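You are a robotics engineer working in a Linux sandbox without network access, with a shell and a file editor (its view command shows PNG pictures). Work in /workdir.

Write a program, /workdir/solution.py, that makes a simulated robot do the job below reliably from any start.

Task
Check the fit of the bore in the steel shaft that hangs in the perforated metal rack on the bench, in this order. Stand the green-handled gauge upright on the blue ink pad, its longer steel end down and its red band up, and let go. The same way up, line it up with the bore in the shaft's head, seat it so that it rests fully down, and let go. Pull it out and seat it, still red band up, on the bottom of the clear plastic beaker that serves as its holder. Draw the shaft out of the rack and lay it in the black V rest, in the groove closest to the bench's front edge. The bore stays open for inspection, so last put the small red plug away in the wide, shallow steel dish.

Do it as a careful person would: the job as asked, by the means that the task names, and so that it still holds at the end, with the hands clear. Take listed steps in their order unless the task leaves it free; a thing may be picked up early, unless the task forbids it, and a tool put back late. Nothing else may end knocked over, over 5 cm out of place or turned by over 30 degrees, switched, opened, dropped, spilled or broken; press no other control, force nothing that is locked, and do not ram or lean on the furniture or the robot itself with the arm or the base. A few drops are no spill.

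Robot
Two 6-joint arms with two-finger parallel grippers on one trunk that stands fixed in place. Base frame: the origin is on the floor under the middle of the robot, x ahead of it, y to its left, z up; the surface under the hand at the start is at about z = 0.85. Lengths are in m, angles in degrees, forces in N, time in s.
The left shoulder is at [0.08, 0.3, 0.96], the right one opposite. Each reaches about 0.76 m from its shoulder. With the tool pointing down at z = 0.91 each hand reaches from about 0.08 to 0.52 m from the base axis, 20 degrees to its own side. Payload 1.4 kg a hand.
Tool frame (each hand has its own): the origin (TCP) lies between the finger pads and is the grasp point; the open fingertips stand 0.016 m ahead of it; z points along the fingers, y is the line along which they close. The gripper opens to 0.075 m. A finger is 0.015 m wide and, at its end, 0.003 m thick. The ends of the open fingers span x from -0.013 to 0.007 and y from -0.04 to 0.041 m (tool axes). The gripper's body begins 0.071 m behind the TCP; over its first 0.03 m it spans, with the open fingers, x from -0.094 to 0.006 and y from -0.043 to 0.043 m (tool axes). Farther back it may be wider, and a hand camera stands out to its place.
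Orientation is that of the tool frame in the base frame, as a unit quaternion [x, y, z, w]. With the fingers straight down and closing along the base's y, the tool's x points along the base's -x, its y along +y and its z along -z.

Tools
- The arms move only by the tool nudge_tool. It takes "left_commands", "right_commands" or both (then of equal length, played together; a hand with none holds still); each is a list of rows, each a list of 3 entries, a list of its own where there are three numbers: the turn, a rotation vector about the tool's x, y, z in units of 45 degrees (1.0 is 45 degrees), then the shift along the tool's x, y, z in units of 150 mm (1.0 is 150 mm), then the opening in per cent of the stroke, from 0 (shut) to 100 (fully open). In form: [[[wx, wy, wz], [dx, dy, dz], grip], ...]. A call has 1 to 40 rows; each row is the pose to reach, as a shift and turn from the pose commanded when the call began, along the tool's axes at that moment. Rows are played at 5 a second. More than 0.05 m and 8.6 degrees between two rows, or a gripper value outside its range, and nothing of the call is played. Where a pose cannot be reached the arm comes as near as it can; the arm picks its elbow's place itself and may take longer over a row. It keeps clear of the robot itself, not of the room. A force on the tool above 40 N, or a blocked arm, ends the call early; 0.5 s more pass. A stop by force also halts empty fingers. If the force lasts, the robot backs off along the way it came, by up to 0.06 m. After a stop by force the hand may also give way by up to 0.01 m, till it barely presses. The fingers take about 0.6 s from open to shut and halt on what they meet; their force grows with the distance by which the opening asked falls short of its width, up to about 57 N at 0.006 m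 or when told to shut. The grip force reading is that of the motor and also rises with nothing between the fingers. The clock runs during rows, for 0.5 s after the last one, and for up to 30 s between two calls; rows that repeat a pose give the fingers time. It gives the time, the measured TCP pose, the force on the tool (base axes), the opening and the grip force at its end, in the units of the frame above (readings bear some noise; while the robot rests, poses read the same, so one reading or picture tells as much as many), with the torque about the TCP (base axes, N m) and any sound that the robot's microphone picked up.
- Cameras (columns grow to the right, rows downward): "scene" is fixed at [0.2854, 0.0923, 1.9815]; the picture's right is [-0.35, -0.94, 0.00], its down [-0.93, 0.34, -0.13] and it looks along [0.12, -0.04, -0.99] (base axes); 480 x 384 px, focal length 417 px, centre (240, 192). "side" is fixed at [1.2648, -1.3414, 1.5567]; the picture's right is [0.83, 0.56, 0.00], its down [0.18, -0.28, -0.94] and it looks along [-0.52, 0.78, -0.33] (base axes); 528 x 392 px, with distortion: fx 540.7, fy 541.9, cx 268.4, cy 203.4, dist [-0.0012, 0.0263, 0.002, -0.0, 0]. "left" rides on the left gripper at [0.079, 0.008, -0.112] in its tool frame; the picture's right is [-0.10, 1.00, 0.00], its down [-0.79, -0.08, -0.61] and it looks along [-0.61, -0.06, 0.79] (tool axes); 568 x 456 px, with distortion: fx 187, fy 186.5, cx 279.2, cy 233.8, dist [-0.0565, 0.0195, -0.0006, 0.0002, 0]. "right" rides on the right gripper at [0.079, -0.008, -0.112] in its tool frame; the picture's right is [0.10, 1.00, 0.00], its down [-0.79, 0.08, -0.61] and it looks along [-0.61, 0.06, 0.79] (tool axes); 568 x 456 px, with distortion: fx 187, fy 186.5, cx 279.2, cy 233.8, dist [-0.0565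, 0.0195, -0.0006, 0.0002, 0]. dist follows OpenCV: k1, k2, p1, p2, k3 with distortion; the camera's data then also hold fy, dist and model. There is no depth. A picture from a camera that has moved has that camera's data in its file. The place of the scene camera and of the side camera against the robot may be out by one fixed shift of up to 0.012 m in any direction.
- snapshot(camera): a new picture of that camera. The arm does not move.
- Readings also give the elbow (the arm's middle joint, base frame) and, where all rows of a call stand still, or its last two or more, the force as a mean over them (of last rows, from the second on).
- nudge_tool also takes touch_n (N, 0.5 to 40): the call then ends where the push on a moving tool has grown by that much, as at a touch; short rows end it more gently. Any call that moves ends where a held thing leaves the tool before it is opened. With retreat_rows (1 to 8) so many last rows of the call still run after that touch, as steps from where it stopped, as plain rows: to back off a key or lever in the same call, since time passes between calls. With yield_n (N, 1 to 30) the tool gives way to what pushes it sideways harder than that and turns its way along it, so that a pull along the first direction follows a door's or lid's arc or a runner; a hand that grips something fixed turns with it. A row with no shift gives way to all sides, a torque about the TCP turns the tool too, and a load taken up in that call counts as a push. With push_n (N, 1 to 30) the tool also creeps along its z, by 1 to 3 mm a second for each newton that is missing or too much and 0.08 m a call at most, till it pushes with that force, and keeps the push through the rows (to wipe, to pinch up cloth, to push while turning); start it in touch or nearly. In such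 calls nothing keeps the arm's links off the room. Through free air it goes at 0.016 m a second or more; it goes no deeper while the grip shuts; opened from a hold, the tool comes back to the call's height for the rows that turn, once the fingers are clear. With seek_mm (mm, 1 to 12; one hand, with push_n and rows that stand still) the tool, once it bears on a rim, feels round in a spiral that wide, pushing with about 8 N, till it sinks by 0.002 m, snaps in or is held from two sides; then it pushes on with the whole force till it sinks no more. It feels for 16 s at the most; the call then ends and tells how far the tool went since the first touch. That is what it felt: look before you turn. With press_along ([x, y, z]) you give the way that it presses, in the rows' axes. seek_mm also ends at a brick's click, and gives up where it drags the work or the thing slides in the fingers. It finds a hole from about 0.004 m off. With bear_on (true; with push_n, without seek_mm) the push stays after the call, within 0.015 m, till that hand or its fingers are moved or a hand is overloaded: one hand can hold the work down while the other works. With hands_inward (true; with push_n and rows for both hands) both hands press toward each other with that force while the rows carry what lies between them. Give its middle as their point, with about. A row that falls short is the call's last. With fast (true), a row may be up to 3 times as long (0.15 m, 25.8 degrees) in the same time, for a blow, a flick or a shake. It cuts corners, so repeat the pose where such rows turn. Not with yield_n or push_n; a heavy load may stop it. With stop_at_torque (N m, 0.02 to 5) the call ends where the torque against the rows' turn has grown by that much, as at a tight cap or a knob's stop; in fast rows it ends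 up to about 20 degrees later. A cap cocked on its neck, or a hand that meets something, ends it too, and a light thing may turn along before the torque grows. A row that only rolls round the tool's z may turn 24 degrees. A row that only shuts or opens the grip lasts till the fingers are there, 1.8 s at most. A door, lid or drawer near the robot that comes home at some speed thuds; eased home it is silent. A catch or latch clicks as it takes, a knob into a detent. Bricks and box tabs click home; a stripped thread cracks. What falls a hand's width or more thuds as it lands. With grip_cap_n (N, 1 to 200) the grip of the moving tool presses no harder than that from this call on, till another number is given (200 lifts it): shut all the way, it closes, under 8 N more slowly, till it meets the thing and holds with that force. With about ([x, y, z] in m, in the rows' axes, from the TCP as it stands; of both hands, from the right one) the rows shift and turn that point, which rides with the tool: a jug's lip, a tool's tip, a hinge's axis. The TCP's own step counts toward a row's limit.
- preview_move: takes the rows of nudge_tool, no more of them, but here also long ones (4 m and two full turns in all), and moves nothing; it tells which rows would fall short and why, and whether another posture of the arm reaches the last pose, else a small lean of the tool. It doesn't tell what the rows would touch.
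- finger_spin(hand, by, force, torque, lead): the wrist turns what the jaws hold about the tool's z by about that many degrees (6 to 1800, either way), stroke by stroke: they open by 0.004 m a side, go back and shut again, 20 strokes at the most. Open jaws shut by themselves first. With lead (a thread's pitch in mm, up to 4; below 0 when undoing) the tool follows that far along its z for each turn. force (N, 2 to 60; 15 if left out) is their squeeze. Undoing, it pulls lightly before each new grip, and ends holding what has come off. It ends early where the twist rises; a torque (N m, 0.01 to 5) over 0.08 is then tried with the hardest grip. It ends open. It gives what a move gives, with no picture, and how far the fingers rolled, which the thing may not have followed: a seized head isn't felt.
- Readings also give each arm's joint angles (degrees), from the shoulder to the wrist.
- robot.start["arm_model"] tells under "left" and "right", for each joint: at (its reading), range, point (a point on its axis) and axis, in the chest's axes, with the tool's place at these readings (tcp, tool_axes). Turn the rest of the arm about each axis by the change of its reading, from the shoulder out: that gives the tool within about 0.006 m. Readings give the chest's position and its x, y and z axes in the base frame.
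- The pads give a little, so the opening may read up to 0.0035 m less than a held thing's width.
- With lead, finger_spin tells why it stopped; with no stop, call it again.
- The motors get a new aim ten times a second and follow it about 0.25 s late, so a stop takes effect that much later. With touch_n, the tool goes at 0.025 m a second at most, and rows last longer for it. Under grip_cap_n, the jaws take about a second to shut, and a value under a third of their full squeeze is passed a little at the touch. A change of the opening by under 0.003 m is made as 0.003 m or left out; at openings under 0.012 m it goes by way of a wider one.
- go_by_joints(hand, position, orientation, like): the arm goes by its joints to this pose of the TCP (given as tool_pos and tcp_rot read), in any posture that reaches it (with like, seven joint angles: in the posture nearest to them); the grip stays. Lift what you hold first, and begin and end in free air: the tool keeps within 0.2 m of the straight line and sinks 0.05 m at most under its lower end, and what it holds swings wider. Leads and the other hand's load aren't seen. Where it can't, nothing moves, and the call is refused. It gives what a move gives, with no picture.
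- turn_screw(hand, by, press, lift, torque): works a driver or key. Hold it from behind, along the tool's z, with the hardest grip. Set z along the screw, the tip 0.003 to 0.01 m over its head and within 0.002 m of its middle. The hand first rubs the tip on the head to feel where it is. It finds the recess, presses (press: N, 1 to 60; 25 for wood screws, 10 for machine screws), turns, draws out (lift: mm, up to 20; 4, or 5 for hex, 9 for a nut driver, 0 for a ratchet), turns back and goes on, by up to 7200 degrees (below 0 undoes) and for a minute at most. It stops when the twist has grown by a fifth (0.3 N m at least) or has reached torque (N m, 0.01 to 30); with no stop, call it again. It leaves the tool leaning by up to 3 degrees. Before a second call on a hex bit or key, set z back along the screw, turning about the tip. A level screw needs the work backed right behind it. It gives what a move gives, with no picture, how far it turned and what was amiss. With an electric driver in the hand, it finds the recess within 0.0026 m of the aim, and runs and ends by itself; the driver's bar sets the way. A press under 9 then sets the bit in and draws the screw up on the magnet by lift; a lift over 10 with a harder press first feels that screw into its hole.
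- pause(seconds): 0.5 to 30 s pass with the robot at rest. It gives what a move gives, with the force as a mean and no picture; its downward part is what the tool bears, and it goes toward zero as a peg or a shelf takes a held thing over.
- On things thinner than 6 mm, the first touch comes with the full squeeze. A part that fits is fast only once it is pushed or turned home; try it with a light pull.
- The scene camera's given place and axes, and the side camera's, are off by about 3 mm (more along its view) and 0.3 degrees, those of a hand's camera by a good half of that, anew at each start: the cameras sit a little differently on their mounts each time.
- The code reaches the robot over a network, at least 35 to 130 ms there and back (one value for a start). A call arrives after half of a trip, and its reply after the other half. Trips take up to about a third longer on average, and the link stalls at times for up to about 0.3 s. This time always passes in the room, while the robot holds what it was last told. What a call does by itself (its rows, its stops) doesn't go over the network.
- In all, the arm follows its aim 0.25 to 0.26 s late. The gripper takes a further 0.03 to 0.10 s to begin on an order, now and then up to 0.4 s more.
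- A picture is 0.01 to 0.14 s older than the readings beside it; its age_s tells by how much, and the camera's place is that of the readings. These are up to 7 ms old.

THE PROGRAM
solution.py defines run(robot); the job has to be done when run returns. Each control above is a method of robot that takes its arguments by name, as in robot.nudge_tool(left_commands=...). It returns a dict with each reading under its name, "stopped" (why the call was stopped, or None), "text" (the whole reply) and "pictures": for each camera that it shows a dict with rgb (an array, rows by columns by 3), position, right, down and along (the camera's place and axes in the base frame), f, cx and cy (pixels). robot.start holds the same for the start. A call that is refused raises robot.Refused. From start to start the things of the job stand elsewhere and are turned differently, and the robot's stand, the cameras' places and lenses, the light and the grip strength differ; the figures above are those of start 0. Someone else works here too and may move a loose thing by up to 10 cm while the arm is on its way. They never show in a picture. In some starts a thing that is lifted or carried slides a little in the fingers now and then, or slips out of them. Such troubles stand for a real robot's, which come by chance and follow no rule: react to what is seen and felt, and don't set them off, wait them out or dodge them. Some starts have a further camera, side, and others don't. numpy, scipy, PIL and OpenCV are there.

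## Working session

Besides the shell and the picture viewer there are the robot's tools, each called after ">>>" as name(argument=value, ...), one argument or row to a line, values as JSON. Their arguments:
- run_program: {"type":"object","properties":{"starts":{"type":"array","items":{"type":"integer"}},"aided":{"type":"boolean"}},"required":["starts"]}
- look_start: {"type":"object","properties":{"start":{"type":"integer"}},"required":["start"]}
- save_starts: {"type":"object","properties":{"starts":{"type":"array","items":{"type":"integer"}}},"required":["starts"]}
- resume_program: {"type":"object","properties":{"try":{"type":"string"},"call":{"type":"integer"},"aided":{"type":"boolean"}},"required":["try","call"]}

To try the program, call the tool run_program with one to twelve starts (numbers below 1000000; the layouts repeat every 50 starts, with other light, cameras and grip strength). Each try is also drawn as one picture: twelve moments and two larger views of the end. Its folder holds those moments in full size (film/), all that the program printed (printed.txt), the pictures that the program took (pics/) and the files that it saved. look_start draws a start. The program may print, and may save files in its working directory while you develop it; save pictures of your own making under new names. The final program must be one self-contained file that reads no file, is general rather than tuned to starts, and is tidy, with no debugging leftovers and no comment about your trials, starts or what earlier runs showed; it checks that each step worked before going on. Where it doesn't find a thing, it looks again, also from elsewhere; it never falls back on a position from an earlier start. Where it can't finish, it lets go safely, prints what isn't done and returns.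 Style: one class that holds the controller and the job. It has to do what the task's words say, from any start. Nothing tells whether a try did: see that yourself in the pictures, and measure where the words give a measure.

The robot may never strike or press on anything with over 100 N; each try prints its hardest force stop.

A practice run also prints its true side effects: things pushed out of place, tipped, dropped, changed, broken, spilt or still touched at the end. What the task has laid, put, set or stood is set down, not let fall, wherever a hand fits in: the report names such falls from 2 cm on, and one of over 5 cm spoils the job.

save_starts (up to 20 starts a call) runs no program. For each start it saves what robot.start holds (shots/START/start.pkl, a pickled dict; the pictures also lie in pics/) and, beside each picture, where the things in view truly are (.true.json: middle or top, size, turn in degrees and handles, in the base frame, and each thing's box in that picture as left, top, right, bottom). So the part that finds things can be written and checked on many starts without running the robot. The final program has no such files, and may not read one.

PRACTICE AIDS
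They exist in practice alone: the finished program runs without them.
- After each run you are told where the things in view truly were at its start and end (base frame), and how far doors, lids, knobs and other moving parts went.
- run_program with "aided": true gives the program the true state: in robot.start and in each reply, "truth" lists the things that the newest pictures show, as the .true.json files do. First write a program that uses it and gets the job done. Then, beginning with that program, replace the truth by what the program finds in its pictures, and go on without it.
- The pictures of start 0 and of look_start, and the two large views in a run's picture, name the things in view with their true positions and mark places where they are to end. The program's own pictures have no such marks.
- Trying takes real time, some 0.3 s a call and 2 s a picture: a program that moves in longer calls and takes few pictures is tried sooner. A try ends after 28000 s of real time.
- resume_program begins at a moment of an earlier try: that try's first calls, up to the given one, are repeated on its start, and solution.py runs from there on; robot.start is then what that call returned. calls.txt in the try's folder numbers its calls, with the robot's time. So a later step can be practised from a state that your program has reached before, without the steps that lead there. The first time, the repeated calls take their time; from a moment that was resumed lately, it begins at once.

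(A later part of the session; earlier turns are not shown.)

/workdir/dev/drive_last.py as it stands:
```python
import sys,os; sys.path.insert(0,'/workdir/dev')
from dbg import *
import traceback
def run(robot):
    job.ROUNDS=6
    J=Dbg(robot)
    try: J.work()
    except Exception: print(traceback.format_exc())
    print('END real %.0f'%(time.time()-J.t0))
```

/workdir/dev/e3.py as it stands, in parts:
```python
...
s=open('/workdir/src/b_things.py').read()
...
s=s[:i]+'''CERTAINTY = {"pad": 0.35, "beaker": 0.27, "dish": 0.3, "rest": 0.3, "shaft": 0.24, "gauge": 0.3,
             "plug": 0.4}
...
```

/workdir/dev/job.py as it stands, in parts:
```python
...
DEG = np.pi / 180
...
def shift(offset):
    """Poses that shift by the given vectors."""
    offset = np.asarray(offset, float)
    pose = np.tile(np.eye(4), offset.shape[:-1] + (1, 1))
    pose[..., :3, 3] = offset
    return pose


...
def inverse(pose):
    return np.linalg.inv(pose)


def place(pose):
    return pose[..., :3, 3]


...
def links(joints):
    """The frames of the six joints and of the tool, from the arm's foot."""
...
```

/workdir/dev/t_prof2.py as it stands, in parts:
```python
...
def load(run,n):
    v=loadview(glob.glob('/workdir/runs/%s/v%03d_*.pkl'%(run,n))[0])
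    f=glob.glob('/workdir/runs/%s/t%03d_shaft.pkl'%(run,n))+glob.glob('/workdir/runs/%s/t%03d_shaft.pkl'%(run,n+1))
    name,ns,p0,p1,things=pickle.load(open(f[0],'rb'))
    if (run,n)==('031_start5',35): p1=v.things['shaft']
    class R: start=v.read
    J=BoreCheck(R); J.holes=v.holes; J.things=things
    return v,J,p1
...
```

View /workdir/v/a.png

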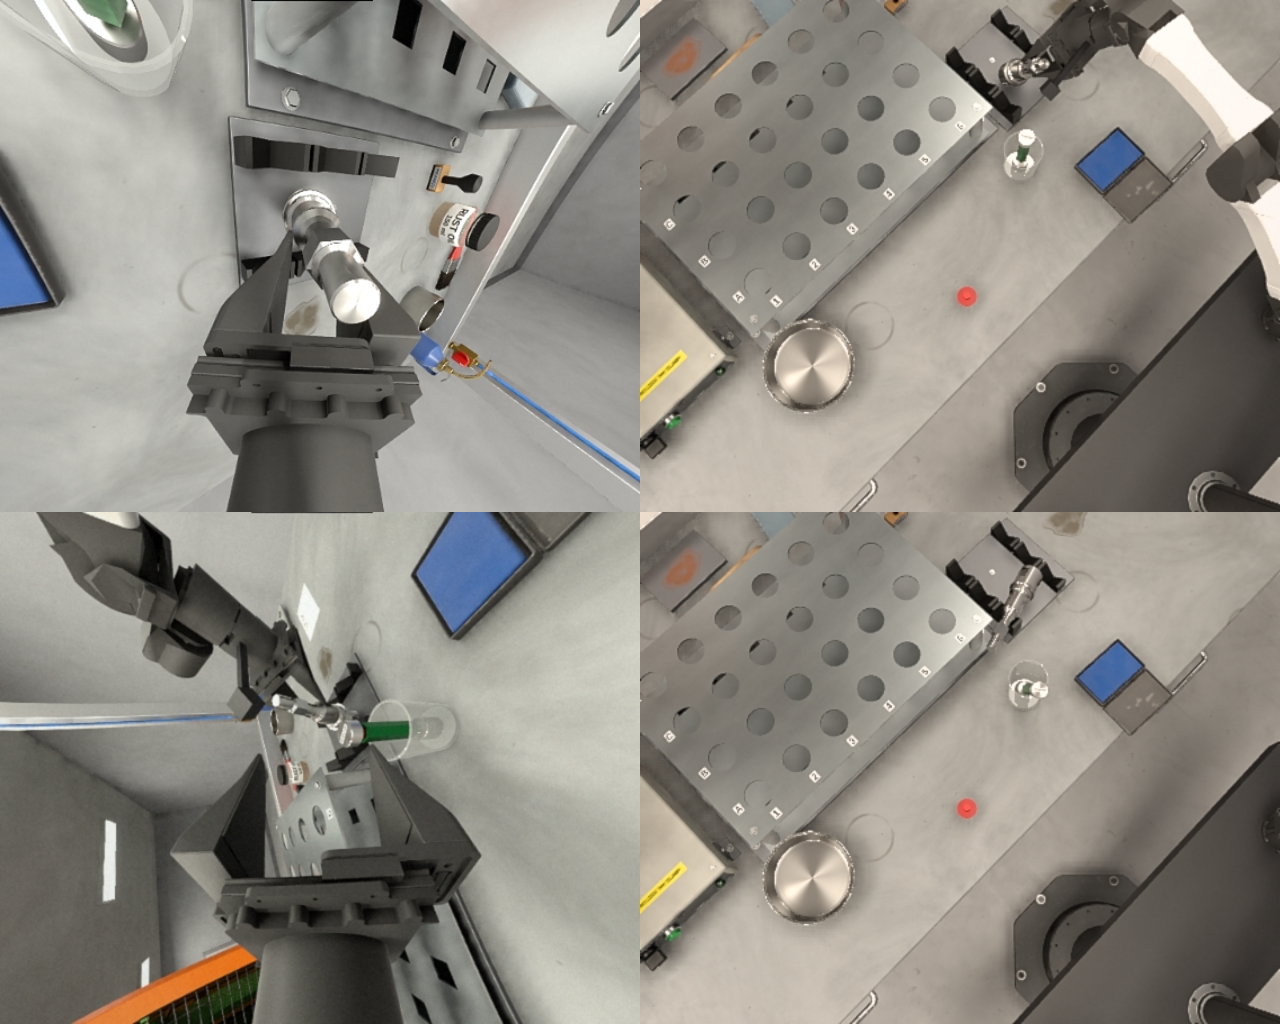

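```bash
cd /workdir; cp solution.py dev/final_041.py; cp dev/drive_last.py solution.py; sed -i 's/job.ROUNDS=6/job.ROUNDS=3/' solution.py; cat solution.py
```

```text
import sys,os; sys.path.insert(0,'/workdir/dev')
from dbg import *
import traceback
def run(robot):
    job.ROUNDS=3
    J=Dbg(robot)
    try: J.work()
    except Exception: print(traceback.format_exc())
    print('END real %.0f'%(time.time()-J.t0))
```

>>> run_program(
  starts=[90,97],
  aided=true,
)

```text
start 90: the program ran to its end; ended at 531 s after 311 calls; force stops 0; side effects: none; picture: runs/042_start90/film.png
truly, at the start (base frame, m): green plug gauge middle [0.497, -0.02, 0.863], turned -90.0 degrees; ink pad top [0.461, -0.307, 0.864], turned 87.0 degrees; shaft bore at A4 top [0.7, 0.032, 0.999], turned -90.0 degrees; beaker top [0.57, -0.188, 0.854], turned 164.0 degrees; steel shaft middle [0.7, 0.032, 0.948], turned -16.0 degrees; black V rest front groove top [0.66, -0.3, 0.868], turned -90.0 degrees; red bore plug middle [0.47, 0.048, 0.867], turned -8.0 degrees; steel parts dish middle [0.572, 0.313, 0.871], turned -51.0 degrees; ink pad middle [0.425, -0.305, 0.858], turned 87.0 degrees; plastic beaker middle [0.57, -0.188, 0.893], turned 164.0 degrees; right bench drawer middle [0.533, -0.429, 0.74], slid to 0.0 (shut 0.0, open 0.34); left bench drawer middle [0.533, 0.47, 0.74], slid to 0.0 (shut 0.0, open 0.34); leak tester start button middle [0.66, 0.528, 0.886], slid to -0.0 (shut 0.0, open 0.004); leak tester power switch middle [0.657, 0.577, 0.879], turned to 0.0 degrees (shut 0.0, open 90.0)
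truly, at the end (base frame, m): green plug gauge middle [0.567, -0.188, 0.922], turned -156.0 degrees; ink pad top [0.461, -0.307, 0.864], turned 87.0 degrees; shaft bore at A4 top [0.66, -0.347, 0.888], turned 180.0 degrees; beaker top [0.57, -0.188, 0.854], turned 164.0 degrees; steel shaft middle [0.66, -0.296, 0.888], turned 180.0 degrees; black V rest front groove top [0.66, -0.3, 0.868], turned -90.0 degrees; red bore plug middle [0.571, 0.312, 0.881], turned 15.0 degrees; steel parts dish middle [0.572, 0.313, 0.871], turned -51.0 degrees; ink pad middle [0.425, -0.305, 0.858], turned 87.0 degrees
truly, parts that move: right bench drawer slides from 0 (shut) to 340 (open) mm: 0 at the start, 0 to 0 on the way, 0 at the end; left bench drawer slides from 0 (shut) to 340 (open) mm: 0 at the start, 0 to 0 on the way, 0 at the end; leak tester start button slides from 0 (shut) to 4 (open) mm: -0 at the start, -0 to -0 on the way, -0 at the end; leak tester power switch turns from 0 (shut) to 90 (open) degrees: 0 at the start, 0 to 0 on the way, 0 at the end; clamp wedge bolt slides from 0 (shut) to 72 (open) mm: 0 at the start, 0 to 0 on the way, 0 at the end; red sealing clamp turns from 0 (shut) to 100 (open) degrees: 100 at the start, 100 to 100 on the way, 100 at the end

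start 97: the program ran to its end; ended at 585 s after 324 calls; force stops 0; side effects: none; picture: runs/042_start97/film.png
truly, at the start (base frame, m): green plug gauge middle [0.547, -0.02, 0.863], turned -90.0 degrees; ink pad top [0.448, -0.391, 0.864], turned -69.0 degrees; shaft bore at A4 top [0.75, 0.032, 0.999], turned -90.0 degrees; beaker top [0.489, -0.116, 0.854], turned -68.0 degrees; steel shaft middle [0.75, 0.032, 0.948], turned -16.0 degrees; black V rest front groove top [0.71, -0.3, 0.868], turned -90.0 degrees; red bore plug middle [0.68, -0.071, 0.867], turned 166.0 degrees; steel parts dish middle [0.591, 0.338, 0.871], turned 26.0 degrees; ink pad middle [0.482, -0.378, 0.858], turned -69.0 degrees; plastic beaker middle [0.489, -0.116, 0.893], turned -68.0 degrees; right bench drawer middle [0.583, -0.429, 0.74], slid to 0.0 (shut 0.0, open 0.34); left bench drawer middle [0.583, 0.47, 0.74], slid to 0.0 (shut 0.0, open 0.34); leak tester start button middle [0.71, 0.528, 0.886], slid to -0.0 (shut 0.0, open 0.004); leak tester power switch middle [0.707, 0.577, 0.879], turned to 0.0 degrees (shut 0.0, open 90.0)
truly, at the end (base frame, m): green plug gauge middle [0.489, -0.118, 0.922], turned -52.0 degrees; ink pad top [0.448, -0.391, 0.864], turned -69.0 degrees; shaft bore at A4 top [0.769, -0.323, 0.888], turned -1.0 degrees; beaker top [0.489, -0.116, 0.854], turned -68.0 degrees; steel shaft middle [0.77, -0.272, 0.888], turned 179.0 degrees; black V rest front groove top [0.71, -0.3, 0.868], turned -90.0 degrees; red bore plug middle [0.68, -0.071, 0.867], turned 166.0 degrees; steel parts dish middle [0.591, 0.338, 0.871], turned 26.0 degrees; ink pad middle [0.482, -0.378, 0.858], turned -69.0 degrees
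truly, parts that move: right bench drawer slides from 0 (shut) to 340 (open) mm: 0 at the start, 0 to 0 on the way, 0 at the end; left bench drawer slides from 0 (shut) to 340 (open) mm: 0 at the start, 0 to 0 on the way, 0 at the end; leak tester start button slides from 0 (shut) to 4 (open) mm: -0 at the start, -0 to -0 on the way, -0 at the end; leak tester power switch turns from 0 (shut) to 90 (open) degrees: 0 at the start, 0 to 0 on the way, 0 at the end; clamp wedge bolt slides from 0 (shut) to 72 (open) mm: 0 at the start, 0 to 0 on the way, 0 at the end
```

```bash
cd /workdir; for s in 90 97; do echo "=== $s"; awk '/> bring shaft/{p=1} p' runs/042_start$s/log.txt | grep -a -v "sight\|no better" | sed 's/  */ /g; s/\[ /[/g; s/ \]/]/g; s/ dq \[[^]]*\]//; s/ miss \[[^]]*\]//' | awk '/> recover/{n++} n<1' | cut -c1-150 | awk '{k++} /^ #/ && /n0/ && (k%2) {next} {print}' | head -75; done
```

```text
=== 90
 > bring shaft rest
PLAN shaft rest c11.9 l:rack g161 l 10 p 10 q5 2 q6 -5 | l:air g161 l 10 p 10 q5 39 q6 3 | r:air g 94 l 10 p 10 q5 -47 q6 -7 | r:rest g 94 l 10 p 59 q
 > take shaft
 > grasp shaft
 #161 t324.8 l n10 at [652.5 47.6 1024.9] gap 74.7 w0.0 
 #162 look 28 left
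 track shaft [28] True q 0.28 moved [-1.1 5. 1.] [-0. -0.] err [-1.1 5. 1.] tilt 0.0 true 0
 #163 t328.4 l n12 at [700. 31.5 1022.1] gap 74.7 w0.0 
 #164 t330.0 l n3 at [700.7 31.3 1022.2] gap 42.9 w0.0 
 #165 t331.0 l n0 at [701.1 31.5 1023.1] gap 42.9 w9.0 T[702 26 948]/0
 #167 t332.6 l n0 at [701.2 31.4 1025.3] gap 42.9 w9.0 T[702 26 948]/0
 #169 t334.3 l n0 at [701.5 31.5 1027.1] gap 42.9 w9.0 T[702 26 948]/0
 > draw_out left
 #170 t335.2 l n0 at [700.4 31.7 1042.3] gap 42.9 w9.0 T[700 27 960]/2
 #172 t336.9 l n0 at [694. 34. 1077.8] gap 42.9 w9.0 T[701 27 997]/4
 #174 t338.6 l n0 at [680.8 39.8 1113.1] gap 42.9 w9.0 T[694 31 1033]/9
 #176 t340.3 l n0 at [676.1 42.4 1141.5] gap 42.9 w9.0 T[689 32 1062]/8
 #178 t342.0 l n0 at [671.5 43. 1166.] gap 42.9 w9.0 T[685 34 1087]/9
 #180 t343.6 l n0 at [671.7 43.4 1166.2] gap 42.9 w9.0 T[685 34 1087]/9
PLAN shaft rest c9.7 l:air g163 l 10 p 10 q5 39 q6 3 | r:air g 94 l 10 p 10 q5 -47 q6 -7 | r:rest g 94 l 10 p 59 q5 -16 q6 85 1.0s
 > hand_over shaft
 #182 t347.0 l n0 at [655.9 37.9 1162.5] gap 42.9 w9.0 T[667 30 1083]/7
 #184 t348.7 l n0 at [622.2 28.6 1169.7] gap 42.9 w9.0 T[631 22 1091]/5
 #186 t350.4 l n0 at [587. 20.6 1176.2] gap 42.9 w9.0 T[590 18 1097]/2
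 #188 t352.1 l n0 at [552.8 15.5 1175.5] gap 42.9 w9.0 T[554 14 1097]/3
 #190 t353.8 l n0 at [525.9 5.7 1155.8] gap 42.9 w9.0 T[523 6 1078]/5
 #192 t355.4 l n0 at [510.5 1. 1146.6] gap 42.9 w9.0 T[506 3 1069]/7
 #194 t357.1 l n0 at [512.7 -0.2 1155.4] gap 42.9 w9.0 T[510 0 1077]/5
 > grasp shaft
 #195 t362.7 r n25 at [490. -59.8 1095.4] gap 72.2 w0.0 
 #196 look 29 right
 track shaft [29] True q 0.25 moved [-0.7 2.3 -7.4] [0.2 0.01] err [2.6 0.4 -2.3] tilt 1.0 true 5
 #197 t366.0 r n10 at [510.4 -6.8 1081.4] gap 72.2 w0.0 
 #198 t367.6 r n3 at [513.7 -9.2 1082.8] gap 32.6 w0.0 
 #199 t369.3 l n5 at [511.8 0.6 1150.6] gap 42.9 w0.0 T[513 -2 1076]/1
 #199 t369.3 r n5 at [513.7 -8.7 1083.2] gap 32.6 w5.5 T[513 -2 1076]/1
 #200 t370.7 l n3 at [511.9 0.8 1151.2] gap 74.9 w0.0 
 #201 t372.8 l n7 at [486.7 47.4 1165.7] gap 74.9 w0.0 
 #202 t378.0 l n23 at [280.3 559.2 1151.] gap 74.9 w0.0 
 #203 t378.9 r n0 at [511.2 -7.9 1069.8] gap 32.6 w9.0 T[510 -1 1061]/2
PLAN shaft rest c2.6 r:rest g 97 l 10 p 59 q5 -16 q6 85 0.7s
 > line_up shaft
 #205 t383.6 r n0 at [514.2 -9.2 1074.5] gap 32.6 w9.0 T[512 0 1065]/2
 #207 t385.3 r n0 at [528.5 -24.5 1072.2] gap 32.6 w9.0 T[526 -15 1063]/9
 #209 t387.0 r n0 at [542.7 -41.1 1067.1] gap 32.6 w9.0 T[541 -32 1058]/17
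 #211 t388.7 r n0 at [556.7 -60.4 1063.5] gap 32.6 w9.0 T[555 -51 1054]/26
 #213 t390.4 r n0 at [569.8 -78.4 1060.7] gap 32.4 w9.0 T[569 -69 1051]/33
 #215 t392.1 r n0 at [581.7 -97.8 1058.] gap 32.4 w9.0 T[581 -89 1048]/41
 #217 t393.8 r n0 at [593.2 -118.9 1056.4] gap 32.4 w9.0 T[593 -110 1046]/48
 #219 t395.5 r n0 at [603.6 -140.5 1053.2] gap 32.4 w9.0 T[604 -132 1043]/55
 #221 t397.2 r n0 at [611.8 -161.9 1051.1] gap 32.4 w9.0 T[613 -154 1041]/62
 #223 t398.8 r n0 at [620.2 -184.8 1048.2] gap 32.4 w9.0 T[622 -176 1038]/68
 #225 t400.5 r n0 at [627. -208.4 1046.6] gap 32.2 w9.0 T[630 -200 1035]/74
 #227 t402.2 r n0 at [631.7 -232.2 1042.2] gap 32.2 w9.0 T[635 -225 1031]/79
 #229 t403.9 r n0 at [636.5 -257.5 1039.7] gap 32.2 w9.0 T[640 -250 1028]/84
 #231 t405.6 r n0 at [639. -282.8 1036.] gap 32.2 w9.0 T[643 -276 1025]/88
 #233 t407.2 r n0 at [640. -309.7 1031.2] gap 32.0 w9.0 T[645 -303 1020]/93
 #235 t408.9 r n0 at [642.7 -323.6 1020.9] gap 32.0 w9.0 T[647 -321 1009]/94
 #237 t410.6 r n0 at [655.7 -314.2 983.9] gap 32.0 w9.0 T[660 -311 971]/92
 #239 t412.2 r n0 at [658.9 -310. 965.3] gap 32.0 w9.0 T[663 -307 953]/91
 #241 t413.9 r n0 at [654.1 -309.1 960.] gap 32.0 w9.0 T[658 -306 947]/91
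 #242 look 30 right
 #243 look 31 scene
 track rest [30, 31] True q 0.45 moved [0.1 4.3 0.] [0. -0.] err [-3.5 3.9 0.] tilt 0.0 true None
 track shaft [30, 31] True q 0.41 moved [-1.4 -0.4 3.1] [-0. -0.] err [-1.4 4.2 8.5] tilt 90.1 true 91
 #245 t416.7 r n0 at [656. -307.6 946.4] gap 32.0 w9.0 T[659 -305 932]/91
 #247 t418.4 r n0 at [656.6 -305.3 941.4] gap 32.0 w9.0 T[660 -302 927]/91
 > set_down shaft
 #250 t421.0 r n0 at [658.7 -304.2 901.6] gap 32.0 w9.0 T[662 -301 888]/90
 #252 t422.6 r n0 at [657.9 -304.8 899.2] gap 32.0 w8.1 T[662 -301 888]/90
 #254 t425.3 r n5 at [656.9 -305.9 895.2] gap 32.0 w-1.0 T[662 -301 888]/90
 #255 t427.0 r n5 at [656.9 -305.5 895.3] gap 32.0 w0.0 T[662 -301 888]/90
 #256 t428.2 r n3 at [657. -305.3 895.3] gap 48.0 w0.0 
 #257 t430.2 r n7 at [628.8 -313.1 934.2] gap 48.0 w0.0 
 #258 look 32 right
=== 97
 > bring shaft rest
PLAN shaft rest c14.4 l:rack g160 l -10 p-10 q5 1 q6 -1 | l:air g160 l -10 p-10 q5 48 q6 -12 | r:air g 93 l 0 p -0 q5 -65 q6 -3 | r:rest g 93 l 0 p 45
 > take shaft
 #243 t485.1 r n20 at [280.5 -561.2 1146.6] gap 67.0 w0.0 
 > grasp shaft
 #244 t491.1 l n27 at [689.2 59.7 1010.8] gap 74.9 w0.0 
 #245 look 44 left
 track shaft [44] True q 0.34 moved [-1.8 -1.4 -0.7] [-0. -0.] err [-0.1 -1.3 -0.7] tilt 0.0 true 0
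 #246 t495.3 l n16 at [737.8 38.7 1020.] gap 74.9 w0.0 
 #247 t496.7 l n3 at [738.3 38.7 1020.2] gap 43.2 w0.0 
 #249 t498.3 l n0 at [738.4 39.1 1022.] gap 43.2 w9.0 T[742 38 948]/0
 #251 t499.9 l n0 at [739. 38.9 1024.1] gap 43.2 w9.0 T[742 38 948]/0
 > draw_out left
 #254 t502.4 l n0 at [739.4 38.8 1046.7] gap 43.2 w9.0 T[741 37 966]/1
 #256 t504.1 l n0 at [726.7 43.2 1083.7] gap 43.2 w9.0 T[737 38 1004]/5
 #258 t505.8 l n0 at [717.5 46.3 1114.4] gap 43.2 w9.0 T[732 40 1036]/8
 #260 t507.4 l n0 at [713.3 48.1 1142.6] gap 43.2 w9.0 T[728 40 1064]/8
 #262 t509.0 l n0 at [709.8 48.9 1162.6] gap 43.2 w9.0 T[726 41 1086]/9
 #264 t510.6 l n0 at [709.8 49.3 1163.5] gap 43.2 w9.0 T[726 41 1086]/9
PLAN shaft rest c9.4 l:air g163 l -10 p-10 q5 29 q6 -7 | r:air g 93 l 0 p -0 q5 -64 q6 -3 | r:rest g 93 l 0 p 45 q5 -1 q6 84 0.9s
 > hand_over shaft
 #266 t513.9 l n0 at [695.5 41.2 1165.7] gap 43.2 w9.0 T[709 33 1088]/7
 #268 t515.6 l n0 at [661.7 26. 1174.4] gap 43.2 w9.0 T[673 17 1096]/6
 #270 t517.3 l n0 at [625. 13.8 1169.1] gap 43.2 w9.0 T[633 6 1091]/4
 #272 t519.1 l n0 at [587.5 6.2 1161.4] gap 43.2 w9.0 T[591 0 1083]/2
 #274 t520.8 l n0 at [555.6 2.7 1152.1] gap 43.2 w9.0 T[556 -3 1074]/0
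 > grasp shaft
 #276 t527.6 r n27 at [543.4 -55.2 1082.8] gap 71.9 w0.0 
 #277 look 45 right
 track shaft [45] True q 0.38 moved [-1.9 -3.9 -6.] [-0.31 0.07] err [0.1 -1.3 -1.4] tilt 0.4 true 0
 #278 t530.3 r n9 at [548.7 -4.7 1076.7] gap 71.9 w0.0 
 #279 t532.0 r n3 at [549.5 -4.3 1077.5] gap 32.0 w0.0 
 #280 t533.5 l n5 at [549.9 3. 1148.5] gap 43.2 w0.0 T[549 -3 1074]/1
 #280 t533.5 r n5 at [549.9 -4.8 1079.5] gap 32.0 w7.5 T[549 -3 1074]/1
 #281 t535.4 l n3 at [549.8 1.8 1148.1] gap 74.9 w0.0 
 #282 t537.4 l n7 at [519.2 46.5 1141.6] gap 74.9 w0.0 
 #283 t542.6 l n23 at [280.3 559.7 1150.8] gap 74.9 w0.0 
 #285 t544.2 r n0 at [552.3 -3.8 1074.2] gap 32.0 w9.0 T[551 -2 1068]/1
PLAN shaft rest c4.0 r:rest g 94 l 0 p 45 q5 -1 q6 84 0.5s
 > line_up shaft
 #287 t548.8 r n0 at [566.1 -16.2 1078.3] gap 32.0 w9.0 T[564 -12 1073]/4
 #289 t550.5 r n0 at [590.9 -38.5 1094.] gap 32.0 w9.0 T[589 -33 1084]/10
 #291 t552.1 r n0 at [613.3 -64.7 1108.6] gap 32.0 w9.0 T[611 -58 1096]/16
 #293 t553.7 r n0 at [632.8 -92.4 1120.1] gap 32.0 w9.0 T[631 -86 1107]/21
 #295 t555.4 r n0 at [645.7 -117.6 1130.6] gap 32.0 w9.0 T[644 -110 1119]/27
 #297 t557.0 r n0 at [655.9 -135.8 1118.9] gap 32.0 w9.0 T[653 -127 1108]/36
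 #299 t558.7 r n0 at [664.5 -154.1 1114.3] gap 32.0 w9.0 T[662 -145 1104]/43
 #301 t560.3 r n0 at [672.3 -175.5 1105.6] gap 32.0 w9.0 T[670 -166 1095]/51
 #303 t562.0 r n0 at [680.6 -196.7 1098.7] gap 32.0 w9.0 T[679 -186 1090]/58
 #305 t563.6 r n0 at [686.1 -219.5 1091.6] gap 32.0 w9.0 T[685 -208 1084]/65
 #307 t565.2 r n0 at [692.2 -244.3 1083.5] gap 32.0 w9.0 T[692 -232 1077]/71
 #309 t566.9 r n0 at [695.8 -269.1 1073.3] gap 32.0 w9.0 T[697 -256 1067]/77
 #311 t568.5 r n0 at [699.1 -295.2 1069.2] gap 32.0 w9.0 T[701 -283 1063]/82
 #313 t570.2 r n0 at [698.2 -322.8 1058.2] gap 32.0 w9.0 T[702 -311 1054]/87
 #315 t571.8 r n0 at [702.1 -320.8 1027.4] gap 32.0 w9.0 T[706 -312 1023]/89
 #317 t573.7 r n0 at [701.8 -309.4 985.2] gap 32.0 w9.0 T[705 -300 982]/91
 #319 !! go_by_joints a move ended early: stopped (right hand): the held thing left the tool; the commanded pose is now the measured one
Setback: a move ended early: stopped (right hand): the held thing left the tool; the commanded pose is now the measured one.
```

```bash
cd /workdir; grep -a -A9 '#313 t' runs/042_start97/log.txt | cut -c1-200; grep -a "^Setback\|^PLAN\|> bring" runs/042_start97/log.txt | cut -c1-170; cat runs/042_start97/calls.txt | sed -n '316,326p'
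```

```text
   #313 t570.2 r n0 at [ 698.2 -322.8 1058.2] miss [ -4.7 -27.5 105.3] dq [-2.4 -8.6 -1.4 -1.4  0.  -6.5] gap 32.0 w9.0 T[ 702 -311 1054]/87
   #314 t571.0 r n0 at [ 700.6 -325.  1050.3] miss [ -2.4 -29.6  97.4] dq [-2.4 -7.8 -1.4 -1.3  0.8 -4.5] gap 32.0 w9.0 T[ 704 -313 1046]/88
   #315 t571.8 r n0 at [ 702.1 -320.8 1027.4] miss [ -0.8 -25.4  74.4] dq [-2.  -6.  -1.  -0.9  1.  -3.8] gap 32.0 w9.0 T[ 706 -312 1023]/89
   #316 t572.6 r n0 at [ 702.9 -313.  1006.3] miss [  0.1 -17.5  53.2] dq [-1.2 -4.3 -1.  -0.2  1.  -2.8] gap 32.0 w9.0 T[ 706 -303 1002]/90
   #317 t573.7 r n0 at [ 701.8 -309.4  985.2] miss [ -0.9 -13.9  31.9] dq [-1.  -3.   0.  -0.2  1.  -1.8] gap 32.0 w9.0 T[ 705 -300  982]/91
   #318 t574.5 r n0 at [ 713.8 -303.4  988.9] miss [11.1 -7.6 35.8] dq [-0.5 -2.1 -0.  -4.3  0.4 -0.7] gap 23.1 w9.0 T[ 747 -279  912]/97
   #319 !! go_by_joints a move ended early: stopped (right hand): the held thing left the tool; the commanded pose is now the measured one
Setback: a move ended early: stopped (right hand): the held thing left the tool; the commanded pose is now the measured one.
  > recover
   #320 t575.9 l n0 at [ 280.2  559.8 1152.4] miss [ 0.2 -0.1 -0. ] dq [-0.  0. -0.  0. -0. -0.] gap 74.9 w0.0 
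  > bring gauge pad
PLAN gauge pad c5.1 r:bench g 62 l 140 p 50 q5  24 q6  26 | r:pad g 62 l 140 p 40 q5 -47 q6  93 2.0s
Setback: the gauge isn't where it was.
  > bring gauge pad
PLAN gauge pad c12.0 r:bench g 93 l 150 p 59 q5  26 q6  57 | r:pad g 93 l 150 p 30 q5 -57 q6  91 3.3s
PLAN gauge pad c1.3 r:pad g 94 l 150 p 30 q5 -57 q6  91 0.7s
  > bring gauge bore
PLAN gauge bore c11.3 r:pad g126 l  30 p 30 q5 -20 q6 -17 | r:air g126 l  30 p 30 q5  -6 q6  -8 | l:air g 51 l -10 p-10 q5  46 q6 -12 | l:bore g 51 l -10 p-10 q5   1 q6  
Setback: a move ended early: stopped in row 1 (right hand): the held thing left the tool; the commanded pose is now the measured one.
  > bring gauge bore
PLAN gauge bore c12.2 r:pad g126 l  30 p 30 q5 -20 q6 -17 | r:air g126 l  30 p 30 q5  -6 q6  -8 | l:air g 51 l -10 p-10 q5  46 q6 -11 | l:bore g 51 l -10 p-10 q5   1 q6  
PLAN gauge bore c10.1 r:air g123 l  30 p 31 q5  -6 q6  -8 | l:air g 51 l -10 p-10 q5  46 q6 -11 | l:bore g 51 l -10 p-10 q5   1 q6  -1 0.6s
PLAN gauge bore c4.5 l:bore g 51 l -10 p-10 q5   2 q6  -1 0.4s
  > bring gauge beaker
PLAN gauge beaker c11.3 l:bore g 51 l -10 p-10 q5   2 q6  -1 | l:air g 51 l -10 p-10 q5  46 q6 -11 | r:air g128 l  30 p 30 q5  -6 q6  -8 | r:beaker g128 l  30 p 30 q5 -14
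PLAN gauge beaker c5.5 l:air g 51 l -10 p-10 q5  29 q6  -7 | r:air g128 l  20 p 20 q5 -15 q6  -9 | r:beaker g128 l  20 p 20 q5 -26 q6 -14 1.4s
PLAN gauge beaker c0.5 r:beaker g127 l  20 p 20 q5 -25 q6 -14 0.8s
  > bring shaft rest
PLAN shaft rest c14.4 l:rack g160 l -10 p-10 q5   1 q6  -1 | l:air g160 l -10 p-10 q5  48 q6 -12 | r:air g 93 l   0 p -0 q5 -65 q6  -3 | r:rest g 93 l   0 p 45 q5  -1 q6 
PLAN shaft rest c9.4 l:air g163 l -10 p-10 q5  29 q6  -7 | r:air g 93 l   0 p -0 q5 -64 q6  -3 | r:rest g 93 l   0 p 45 q5  -1 q6  84 0.9s
PLAN shaft rest c4.0 r:rest g 94 l   0 p 45 q5  -1 q6  84 0.5s
Setback: a move ended early: stopped (right hand): the held thing left the tool; the commanded pose is now the measured one.
316 572.6 s go_by_joints
317 573.7 s go_by_joints
318 574.5 s go_by_joints
319 575.1 s go_by_joints
320 575.9 s go_by_joints
321 576.7 s go_by_joints
322 578.1 s nudge_tool
323 580.3 s nudge_tool
324 584.8 s nudge_tool
```

```bash
cd /workdir; B=3 dev/drops $(ls runs | grep '^03[4-9]\|^040') 2>/dev/null | awk '/^####/{h=$0; next} {if(h){print h; h=""} print}' | grep -a -B1 -A6 "PLAN shaft" | cut -c1-140 | head -90
```

```text
#### 036_start1
PLAN shaft rest c8.4 l:rack g161 l 10 p 10 | l:air g161 l 10 p 10 | r:air g 93 l 0 p -0 | r:rest g 93 l 0 p 67 3.4s
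 #148 t278.7 l n0 at [643.6 28.7 1036.5] miss [-0.1 0.5 -8.9] gap 42.8 w9.0 T[643 25 957]/2
 #149 t279.5 l n0 at [643.7 28.2 1060.5] miss [1.5 -0.7 3.9] gap 42.8 w9.0 T[647 24 982]/1
 #150 t280.4 l n0 at [637. 32.8 1122.] miss [1.3 0.8 41.1] gap 44.5 w9.0 T[642 23 958]/4
 #151 !! go_by_joints stopped (left hand): 
 #153 t282.6 r n0 at [280.6 -559.5 1153.1] miss [0.2 0.1 -0.] gap 67.2 w0.0 
#### 036_start10
--
 #36 t90.0 r n0 at [395.2 -62.6 896.7] miss [-0.1 0.2 0.] gap 0.0 w0.0 
PLAN shaft rest c8.4 l:rack g161 l 0 p 0 | l:air g161 l 0 p -0 | r:air g 99 l -10 p-10 | r:rest g 99 l -10 p 59 3.3s
 #184 t364.4 l n0 at [607.9 -14.9 1024.4] miss [0.9 0.8 3.3] gap 42.8 w9.0 T[603 -16 948]/0
 #185 t365.2 l n0 at [607.7 -15. 1025.1] miss [0.7 0.8 4.] gap 42.8 w9.0 T[602 -16 948]/1
 #186 t366.1 l n0 at [609.2 -15.3 1081.9] miss [1.9 -0.1 36.3] gap 44.0 w9.0 T[601 -16 948]/3
 #187 !! go_by_joints stopped (left hand): 
 #189 t368.4 r n0 at [279.5 -560.8 1148.7] miss [0. 0. 0.] gap 58.0 w0.0 
PLAN shaft rest c8.3 l:rack g161 l 0 p 0 | l:air g161 l 0 p -0 | r:air g 93 l -10 p-10 | r:rest g 93 l -10 p 59 3.1s
 #221 t444.0 l n0 at [600.5 -16.3 1023.4] miss [1.5 2.1 2.9] gap 43.1 w9.0 T[601 -18 948]/1
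 #222 t444.8 l n0 at [600.6 -16.7 1024.4] miss [1.6 1.7 3.9] gap 43.1 w9.0 T[600 -18 948]/1
 #223 t445.7 l n0 at [600.4 -15. 1035.4] miss [0.8 1.4 -9.6] gap 43.1 w9.0 T[599 -17 957]/2
 #224 !! go_by_joints stopped (left hand): 
 #226 t448.1 r n0 at [279. -559.1 1151.8] miss [0. 0. 0.] gap 75.0 w0.0 
#### 036_start19
--
 #62 t137.2 r n0 at [505.5 -375.2 1017.1] miss [0. -0.2 -0.] gap 0.0 w0.0 
PLAN shaft rest c9.3 l:rack g161 l 20 p 20 | l:air g161 l 20 p 20 | r:air g 99 l -10 p-10 | r:rest g 99 l -10 p 59 3.7s
 #180 t345.3 l n0 at [650.7 42.3 1024.6] miss [0.3 0.9 4.5] gap 42.8 w9.0 T[650 38 948]/0
 #181 t346.1 l n0 at [650.9 42.5 1025.1] miss [0.5 1.1 5.] gap 42.8 w9.0 T[651 38 948]/0
 #182 t346.9 l n0 at [651.4 41.6 1025.9] miss [1. 0.2 5.9] gap 42.8 w9.0 T[651 38 948]/0
 #183 !! go_by_joints stopped (left hand): 
 #185 t349.7 r n0 at [278.4 -561.3 1154.5] miss [0. 0. 0.] gap 67.5 w0.0 
#### 040_start39
```

```bash
cd /workdir; cat > solution.py <<'EOF'
import sys; sys.path.insert(0,'/workdir/dev')
import numpy as np, cv2
from scipy.spatial.transform import Rotation as R
def show(o):
    t=[x for x in o.get('truth',[]) if 'steel shaft' in str(x.get('name',''))]
    print(o['time'],o['right_tool_pos'],o['right_finger_gap'],o['right_finger_force'],o['right_ft_force'],o['right_ft_torque'],o.get('stopped'),t[:1] if t else '')
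def run(robot):
    show(robot.start)
    for c in ('right','scene'):
        o=robot.snapshot(camera=c); cv2.imwrite('my_%s.png'%c,np.asarray(o['pictures'][c]['rgb'])[...,::-1]); show(o)
    print(type(o['truth']), str(o['truth'])[:300])
EOF
```

```text
(no output)
```

>>> resume_program(
  try="042_start97",
  call=317,
  aided=true,
)

```text
start 97: the program crashed; ended at 574 s after 1 calls; force stops 0; side effects: bench shaft is still touched; picture: runs/043_start97/film.png
truly, at the start (base frame, m): green plug gauge middle [0.547, -0.02, 0.863], turned -90.0 degrees; ink pad top [0.448, -0.391, 0.864], turned -69.0 degrees; shaft bore at A4 top [0.75, 0.032, 0.999], turned -90.0 degrees; beaker top [0.489, -0.116, 0.854], turned -68.0 degrees; steel shaft middle [0.75, 0.032, 0.948], turned -16.0 degrees; black V rest front groove top [0.71, -0.3, 0.868], turned -90.0 degrees; red bore plug middle [0.68, -0.071, 0.867], turned 166.0 degrees; steel parts dish middle [0.591, 0.338, 0.871], turned 26.0 degrees; ink pad middle [0.482, -0.378, 0.858], turned -69.0 degrees; plastic beaker middle [0.489, -0.116, 0.893], turned -68.0 degrees; right bench drawer middle [0.583, -0.429, 0.74], slid to 0.0 (shut 0.0, open 0.34); left bench drawer middle [0.583, 0.47, 0.74], slid to 0.0 (shut 0.0, open 0.34); leak tester start button middle [0.71, 0.528, 0.886], slid to -0.0 (shut 0.0, open 0.004); leak tester power switch middle [0.707, 0.577, 0.879], turned to 0.0 degrees (shut 0.0, open 90.0)
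truly, at the end (base frame, m): green plug gauge middle [0.489, -0.118, 0.922], turned -52.0 degrees; ink pad top [0.448, -0.391, 0.864], turned -69.0 degrees; shaft bore at A4 top [0.716, -0.358, 0.981], turned -175.0 degrees; beaker top [0.489, -0.116, 0.854], turned -68.0 degrees; steel shaft middle [0.713, -0.307, 0.981], turned -177.0 degrees; black V rest front groove top [0.71, -0.3, 0.868], turned -90.0 degrees; red bore plug middle [0.68, -0.071, 0.867], turned 166.0 degrees; steel parts dish middle [0.591, 0.338, 0.871], turned 26.0 degrees; ink pad middle [0.482, -0.378, 0.858], turned -69.0 degrees; right bench drawer middle [0.583, -0.429, 0.74], slid to 0.0 (shut 0.0, open 0.34); plastic beaker middle [0.489, -0.116, 0.892], turned -68.0 degrees; inspection stamp middle [1.005, -0.255, 0.887], turned -90.0 degrees; route card middle [0.76, -0.65, 0.85], turned -86.0 degrees; black jar lid middle [1.07, -0.33, 0.934], turned -90.0 degrees; rust oil jar middle [1.07, -0.33, 0.894], turned -90.0 degrees; burnt contact tip middle [1.08, -0.52, 0.858], turned -90.0 degrees
truly, parts that move: right bench drawer slides from 0 (shut) to 340 (open) mm: 0 at the start, 0 to 0 on the way, 0 at the end; left bench drawer slides from 0 (shut) to 340 (open) mm: 0 at the start, 0 to 0 on the way, 0 at the end; leak tester start button slides from 0 (shut) to 4 (open) mm: -0 at the start, -0 to -0 on the way, -0 at the end; leak tester power switch turns from 0 (shut) to 90 (open) degrees: 0 at the start, 0 to 0 on the way, 0 at the end; clamp wedge bolt slides from 0 (shut) to 72 (open) mm: 0 at the start, 0 to 0 on the way, 0 at the end
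573.7 [0.7102, -0.3115, 0.9905] 0.032 52.7 [-7.5, 0.7, -8.4] [0.06, -0.09, -0.1] None [{'name': 'steel shaft', 'centre': [0.713, -0.307, 0.982], 'size': [0.047, 0.047, 0.18], 'yaw': -177.0, 'tilt': 91, 'foot_top_z': [0.953, 1.01]}]
Traceback (most recent call last):
  File "solution.py", line 10, in run
    o=robot.snapshot(camera=c); cv2.imwrite('my_%s.png'%c,np.asarray(o['pictures'][c]['rgb'])[...,::-1]); show(o)
                                                                                                          ~~~~^^^
  File "solution.py", line 6, in show
    print(o['time'],o['right_tool_pos'],o['right_finger_gap'],o['right_finger_force'],o['right_ft_force'],o['right_ft_torque'],o.get('stopped'),t[:1] if t else '')
          ~^^^^^^^^
KeyError: 'time'
```

```bash
cd /workdir; python - <<'EOF'
import cv2,numpy as np
a=cv2.imread('runs/043_start97/my_right.png')
c=cv2.resize(a[130:330,180:380],(640,640),interpolation=cv2.INTER_CUBIC)
cv2.imwrite('v/a.png',np.hstack([cv2.resize(a,(797,640)),c]))
EOF
```

```text
(no output)
```

View /workdir/v/a.png

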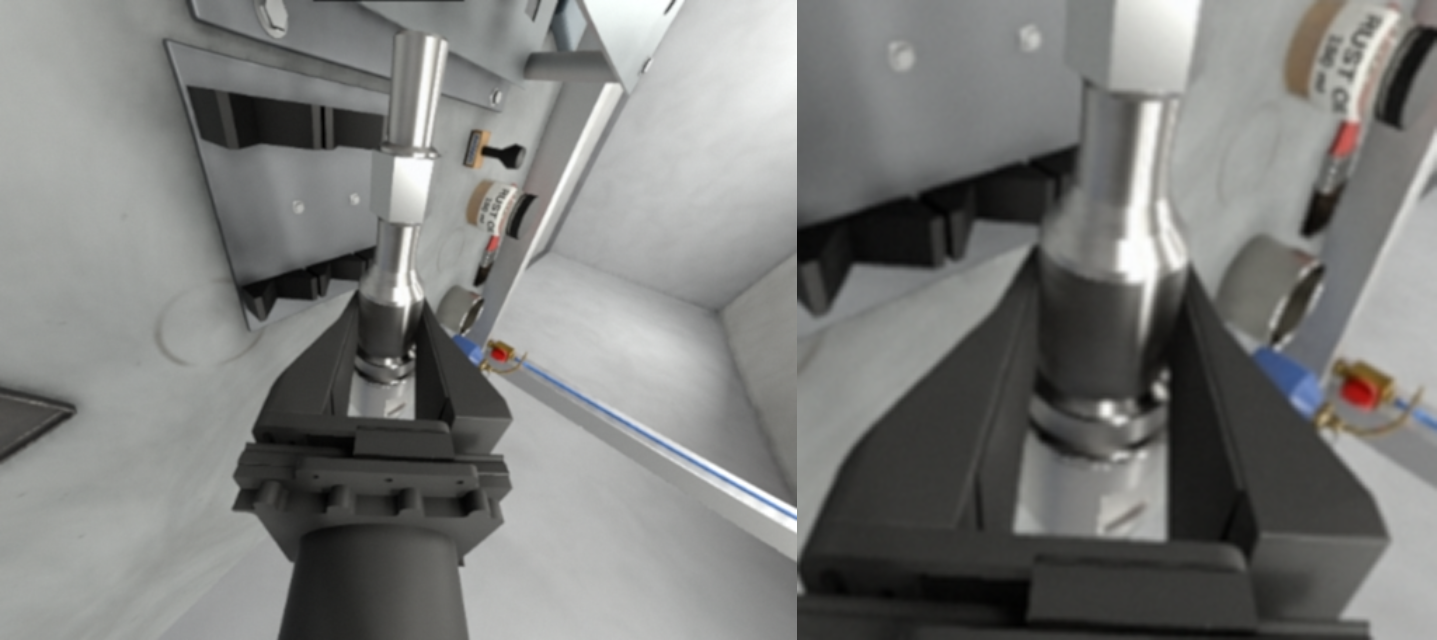

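```bash
cd /workdir; cat > solution.py <<'EOF'
import sys,pickle; sys.path.insert(0,'/workdir/dev')
import numpy as np, cv2
from job import *
def show(o,n):
    t=[x for x in o.get('truth',[]) if 'steel shaft' in str(x.get('name',''))]
    P=shift(o['right_tool_pos']); P[:3,:3]=Rotation.from_quat(o['right_tcp_rot']).as_matrix()
    c=(inverse(P)@np.r_[t[0]['centre'],1])[:3]*1e3 if t else np.zeros(3)
    print(n,o['time'],o['right_finger_gap'],o['right_finger_force'],'tooltilt %.0f'%(np.arccos(-P[2,0])/DEG),t and t[0]['tilt'],c.round(0),o.get('stopped'))
def run(robot):
    o=robot.start; show(o,0)
    cv2.imwrite('my_right.png',np.asarray(robot.snapshot(camera='right')['pictures']['right']['rgb'])[...,::-1])
    D=pickle.load(open('/workdir/runs/042_start90/data.pkl','rb'))
    foot=shift(np.array(o['chest position'])+[0.06,-0.3,0])
    for n,c,d in D:
        if 205<=n<=241:
            P=foot@links(d['right'][0])[-1]
            o=robot.go_by_joints(hand='right',position=place(P).tolist(),orientation=Rotation.from_matrix(P[:3,:3]).as_quat().tolist(),like=list(o['right_joint angles']))
            if n%3==0 or o.get('stopped'): show(o,n)
            if o.get('stopped'): break
    cv2.imwrite('my_right2.png',np.asarray(robot.snapshot(camera='right')['pictures']['right']['rgb'])[...,::-1])
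EOF
```

```text
(no output)
```

>>> resume_program(
  try="041_start90",
  call=262,
  aided=true,
)

```text
start 90: the program ran to its end; ended at 515 s after 39 calls; force stops 0; side effects: bench shaft is still touched; picture: runs/044_start90/film.png
truly, at the start (base frame, m): green plug gauge middle [0.497, -0.02, 0.863], turned -90.0 degrees; ink pad top [0.461, -0.307, 0.864], turned 87.0 degrees; shaft bore at A4 top [0.7, 0.032, 0.999], turned -90.0 degrees; beaker top [0.57, -0.188, 0.854], turned 164.0 degrees; steel shaft middle [0.7, 0.032, 0.948], turned -16.0 degrees; black V rest front groove top [0.66, -0.3, 0.868], turned -90.0 degrees; red bore plug middle [0.47, 0.048, 0.867], turned -8.0 degrees; steel parts dish middle [0.572, 0.313, 0.871], turned -51.0 degrees; ink pad middle [0.425, -0.305, 0.858], turned 87.0 degrees; plastic beaker middle [0.57, -0.188, 0.893], turned 164.0 degrees; right bench drawer middle [0.533, -0.429, 0.74], slid to 0.0 (shut 0.0, open 0.34); left bench drawer middle [0.533, 0.47, 0.74], slid to 0.0 (shut 0.0, open 0.34); leak tester start button middle [0.66, 0.528, 0.886], slid to -0.0 (shut 0.0, open 0.004); leak tester power switch middle [0.657, 0.577, 0.879], turned to 0.0 degrees (shut 0.0, open 90.0)
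truly, at the end (base frame, m): green plug gauge middle [0.571, -0.188, 0.922], turned -151.0 degrees; ink pad top [0.461, -0.307, 0.864], turned 87.0 degrees; shaft bore at A4 top [0.685, -0.305, 0.903], turned -71.0 degrees; beaker top [0.57, -0.188, 0.854], turned 164.0 degrees; steel shaft middle [0.663, -0.302, 0.949], turned -140.0 degrees; black V rest front groove top [0.66, -0.3, 0.868], turned -90.0 degrees; red bore plug middle [0.47, 0.048, 0.867], turned -8.0 degrees; steel parts dish middle [0.572, 0.313, 0.871], turned -51.0 degrees; plastic beaker middle [0.57, -0.188, 0.892], turned 164.0 degrees; ink pad middle [0.425, -0.305, 0.858], turned 87.0 degrees; right bench drawer middle [0.533, -0.429, 0.74], slid to 0.0 (shut 0.0, open 0.34); inspection stamp middle [0.955, -0.255, 0.887], turned -90.0 degrees; black jar lid middle [1.02, -0.33, 0.934], turned -90.0 degrees; rust oil jar middle [1.02, -0.33, 0.894], turned -90.0 degrees
truly, parts that move: right bench drawer slides from 0 (shut) to 340 (open) mm: 0 at the start, 0 to 0 on the way, 0 at the end; left bench drawer slides from 0 (shut) to 340 (open) mm: 0 at the start, 0 to 0 on the way, 0 at the end; leak tester start button slides from 0 (shut) to 4 (open) mm: -0 at the start, -0 to -0 on the way, -0 at the end; leak tester power switch turns from 0 (shut) to 90 (open) degrees: 0 at the start, 0 to 0 on the way, 0 at the end; clamp wedge bolt slides from 0 (shut) to 72 (open) mm: 0 at the start, 0 to 0 on the way, 0 at the end
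0 483.8 0.0322 57.3 tooltilt 8 3 [ 19. -10.  25.] None
207 486.6 0.0322 56.7 tooltilt 13 9 [17. -9. 27.] None
210 489.1 0.0322 56.5 tooltilt 25 21 [ 15. -11.  27.] None
213 491.6 0.0322 56.5 tooltilt 37 33 [ 12. -12.  29.] None
216 494.1 0.0322 56.5 tooltilt 49 45 [ 10. -12.  30.] None
219 496.6 0.0321 55.6 tooltilt 60 55 [  8. -13.  31.] None
222 499.1 0.0321 55.8 tooltilt 71 67 [  6. -13.  31.] None
225 501.6 0.032 55.6 tooltilt 81 83 [  5. -12.  33.] None
228 504.1 0.0319 54.8 tooltilt 89 138 [ 11. -14.  36.] None
231 506.6 0.0319 55.2 tooltilt 96 145 [  9. -14.  36.] None
234 509.1 0.0319 55.1 tooltilt 102 151 [  8. -14.  36.] None
237 511.6 0.0319 55.1 tooltilt 100 155 [  6. -13.  34.] None
240 514.1 0.0319 55.2 tooltilt 99 154 [  7. -13.  34.] None
```

```bash
cd /workdir; python - <<'EOF'
import cv2,numpy as np,pickle,sys
sys.path.insert(0,'dev')
from job import *
def crop(a): return cv2.resize(a[130:330,180:380],(480,480),interpolation=cv2.INTER_CUBIC)
a=cv2.imread('runs/044_start90/my_right.png'); b=cv2.imread('runs/044_start90/my_right2.png')
v=pickle.load(open('runs/042_start90/v030_right.pkl','rb')); c=v['rgb'][...,::-1]
g=cv2.imread('runs/041_start90/pics/287_right.png'); h=pickle.load(open('runs/042_start90/v029_right.pkl','rb'))['rgb'][...,::-1]
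cv2.imwrite('v/a.png',np.vstack([np.hstack([crop(a),crop(b),crop(c)]),np.hstack([cv2.resize(g,(720,578)),cv2.resize(h,(720,578))])]))
r=v['read']; P=shift(r['right_tool_pos']); P[:3,:3]=Rotation.from_quat(r['right_tcp_rot']).as_matrix()
print((inverse(P)@np.r_[v['T']['steel shaft']['c'],1])[:3]*1e3)
EOF
```

```text
[  4.55462845 -11.67659604  26.17503514]
```

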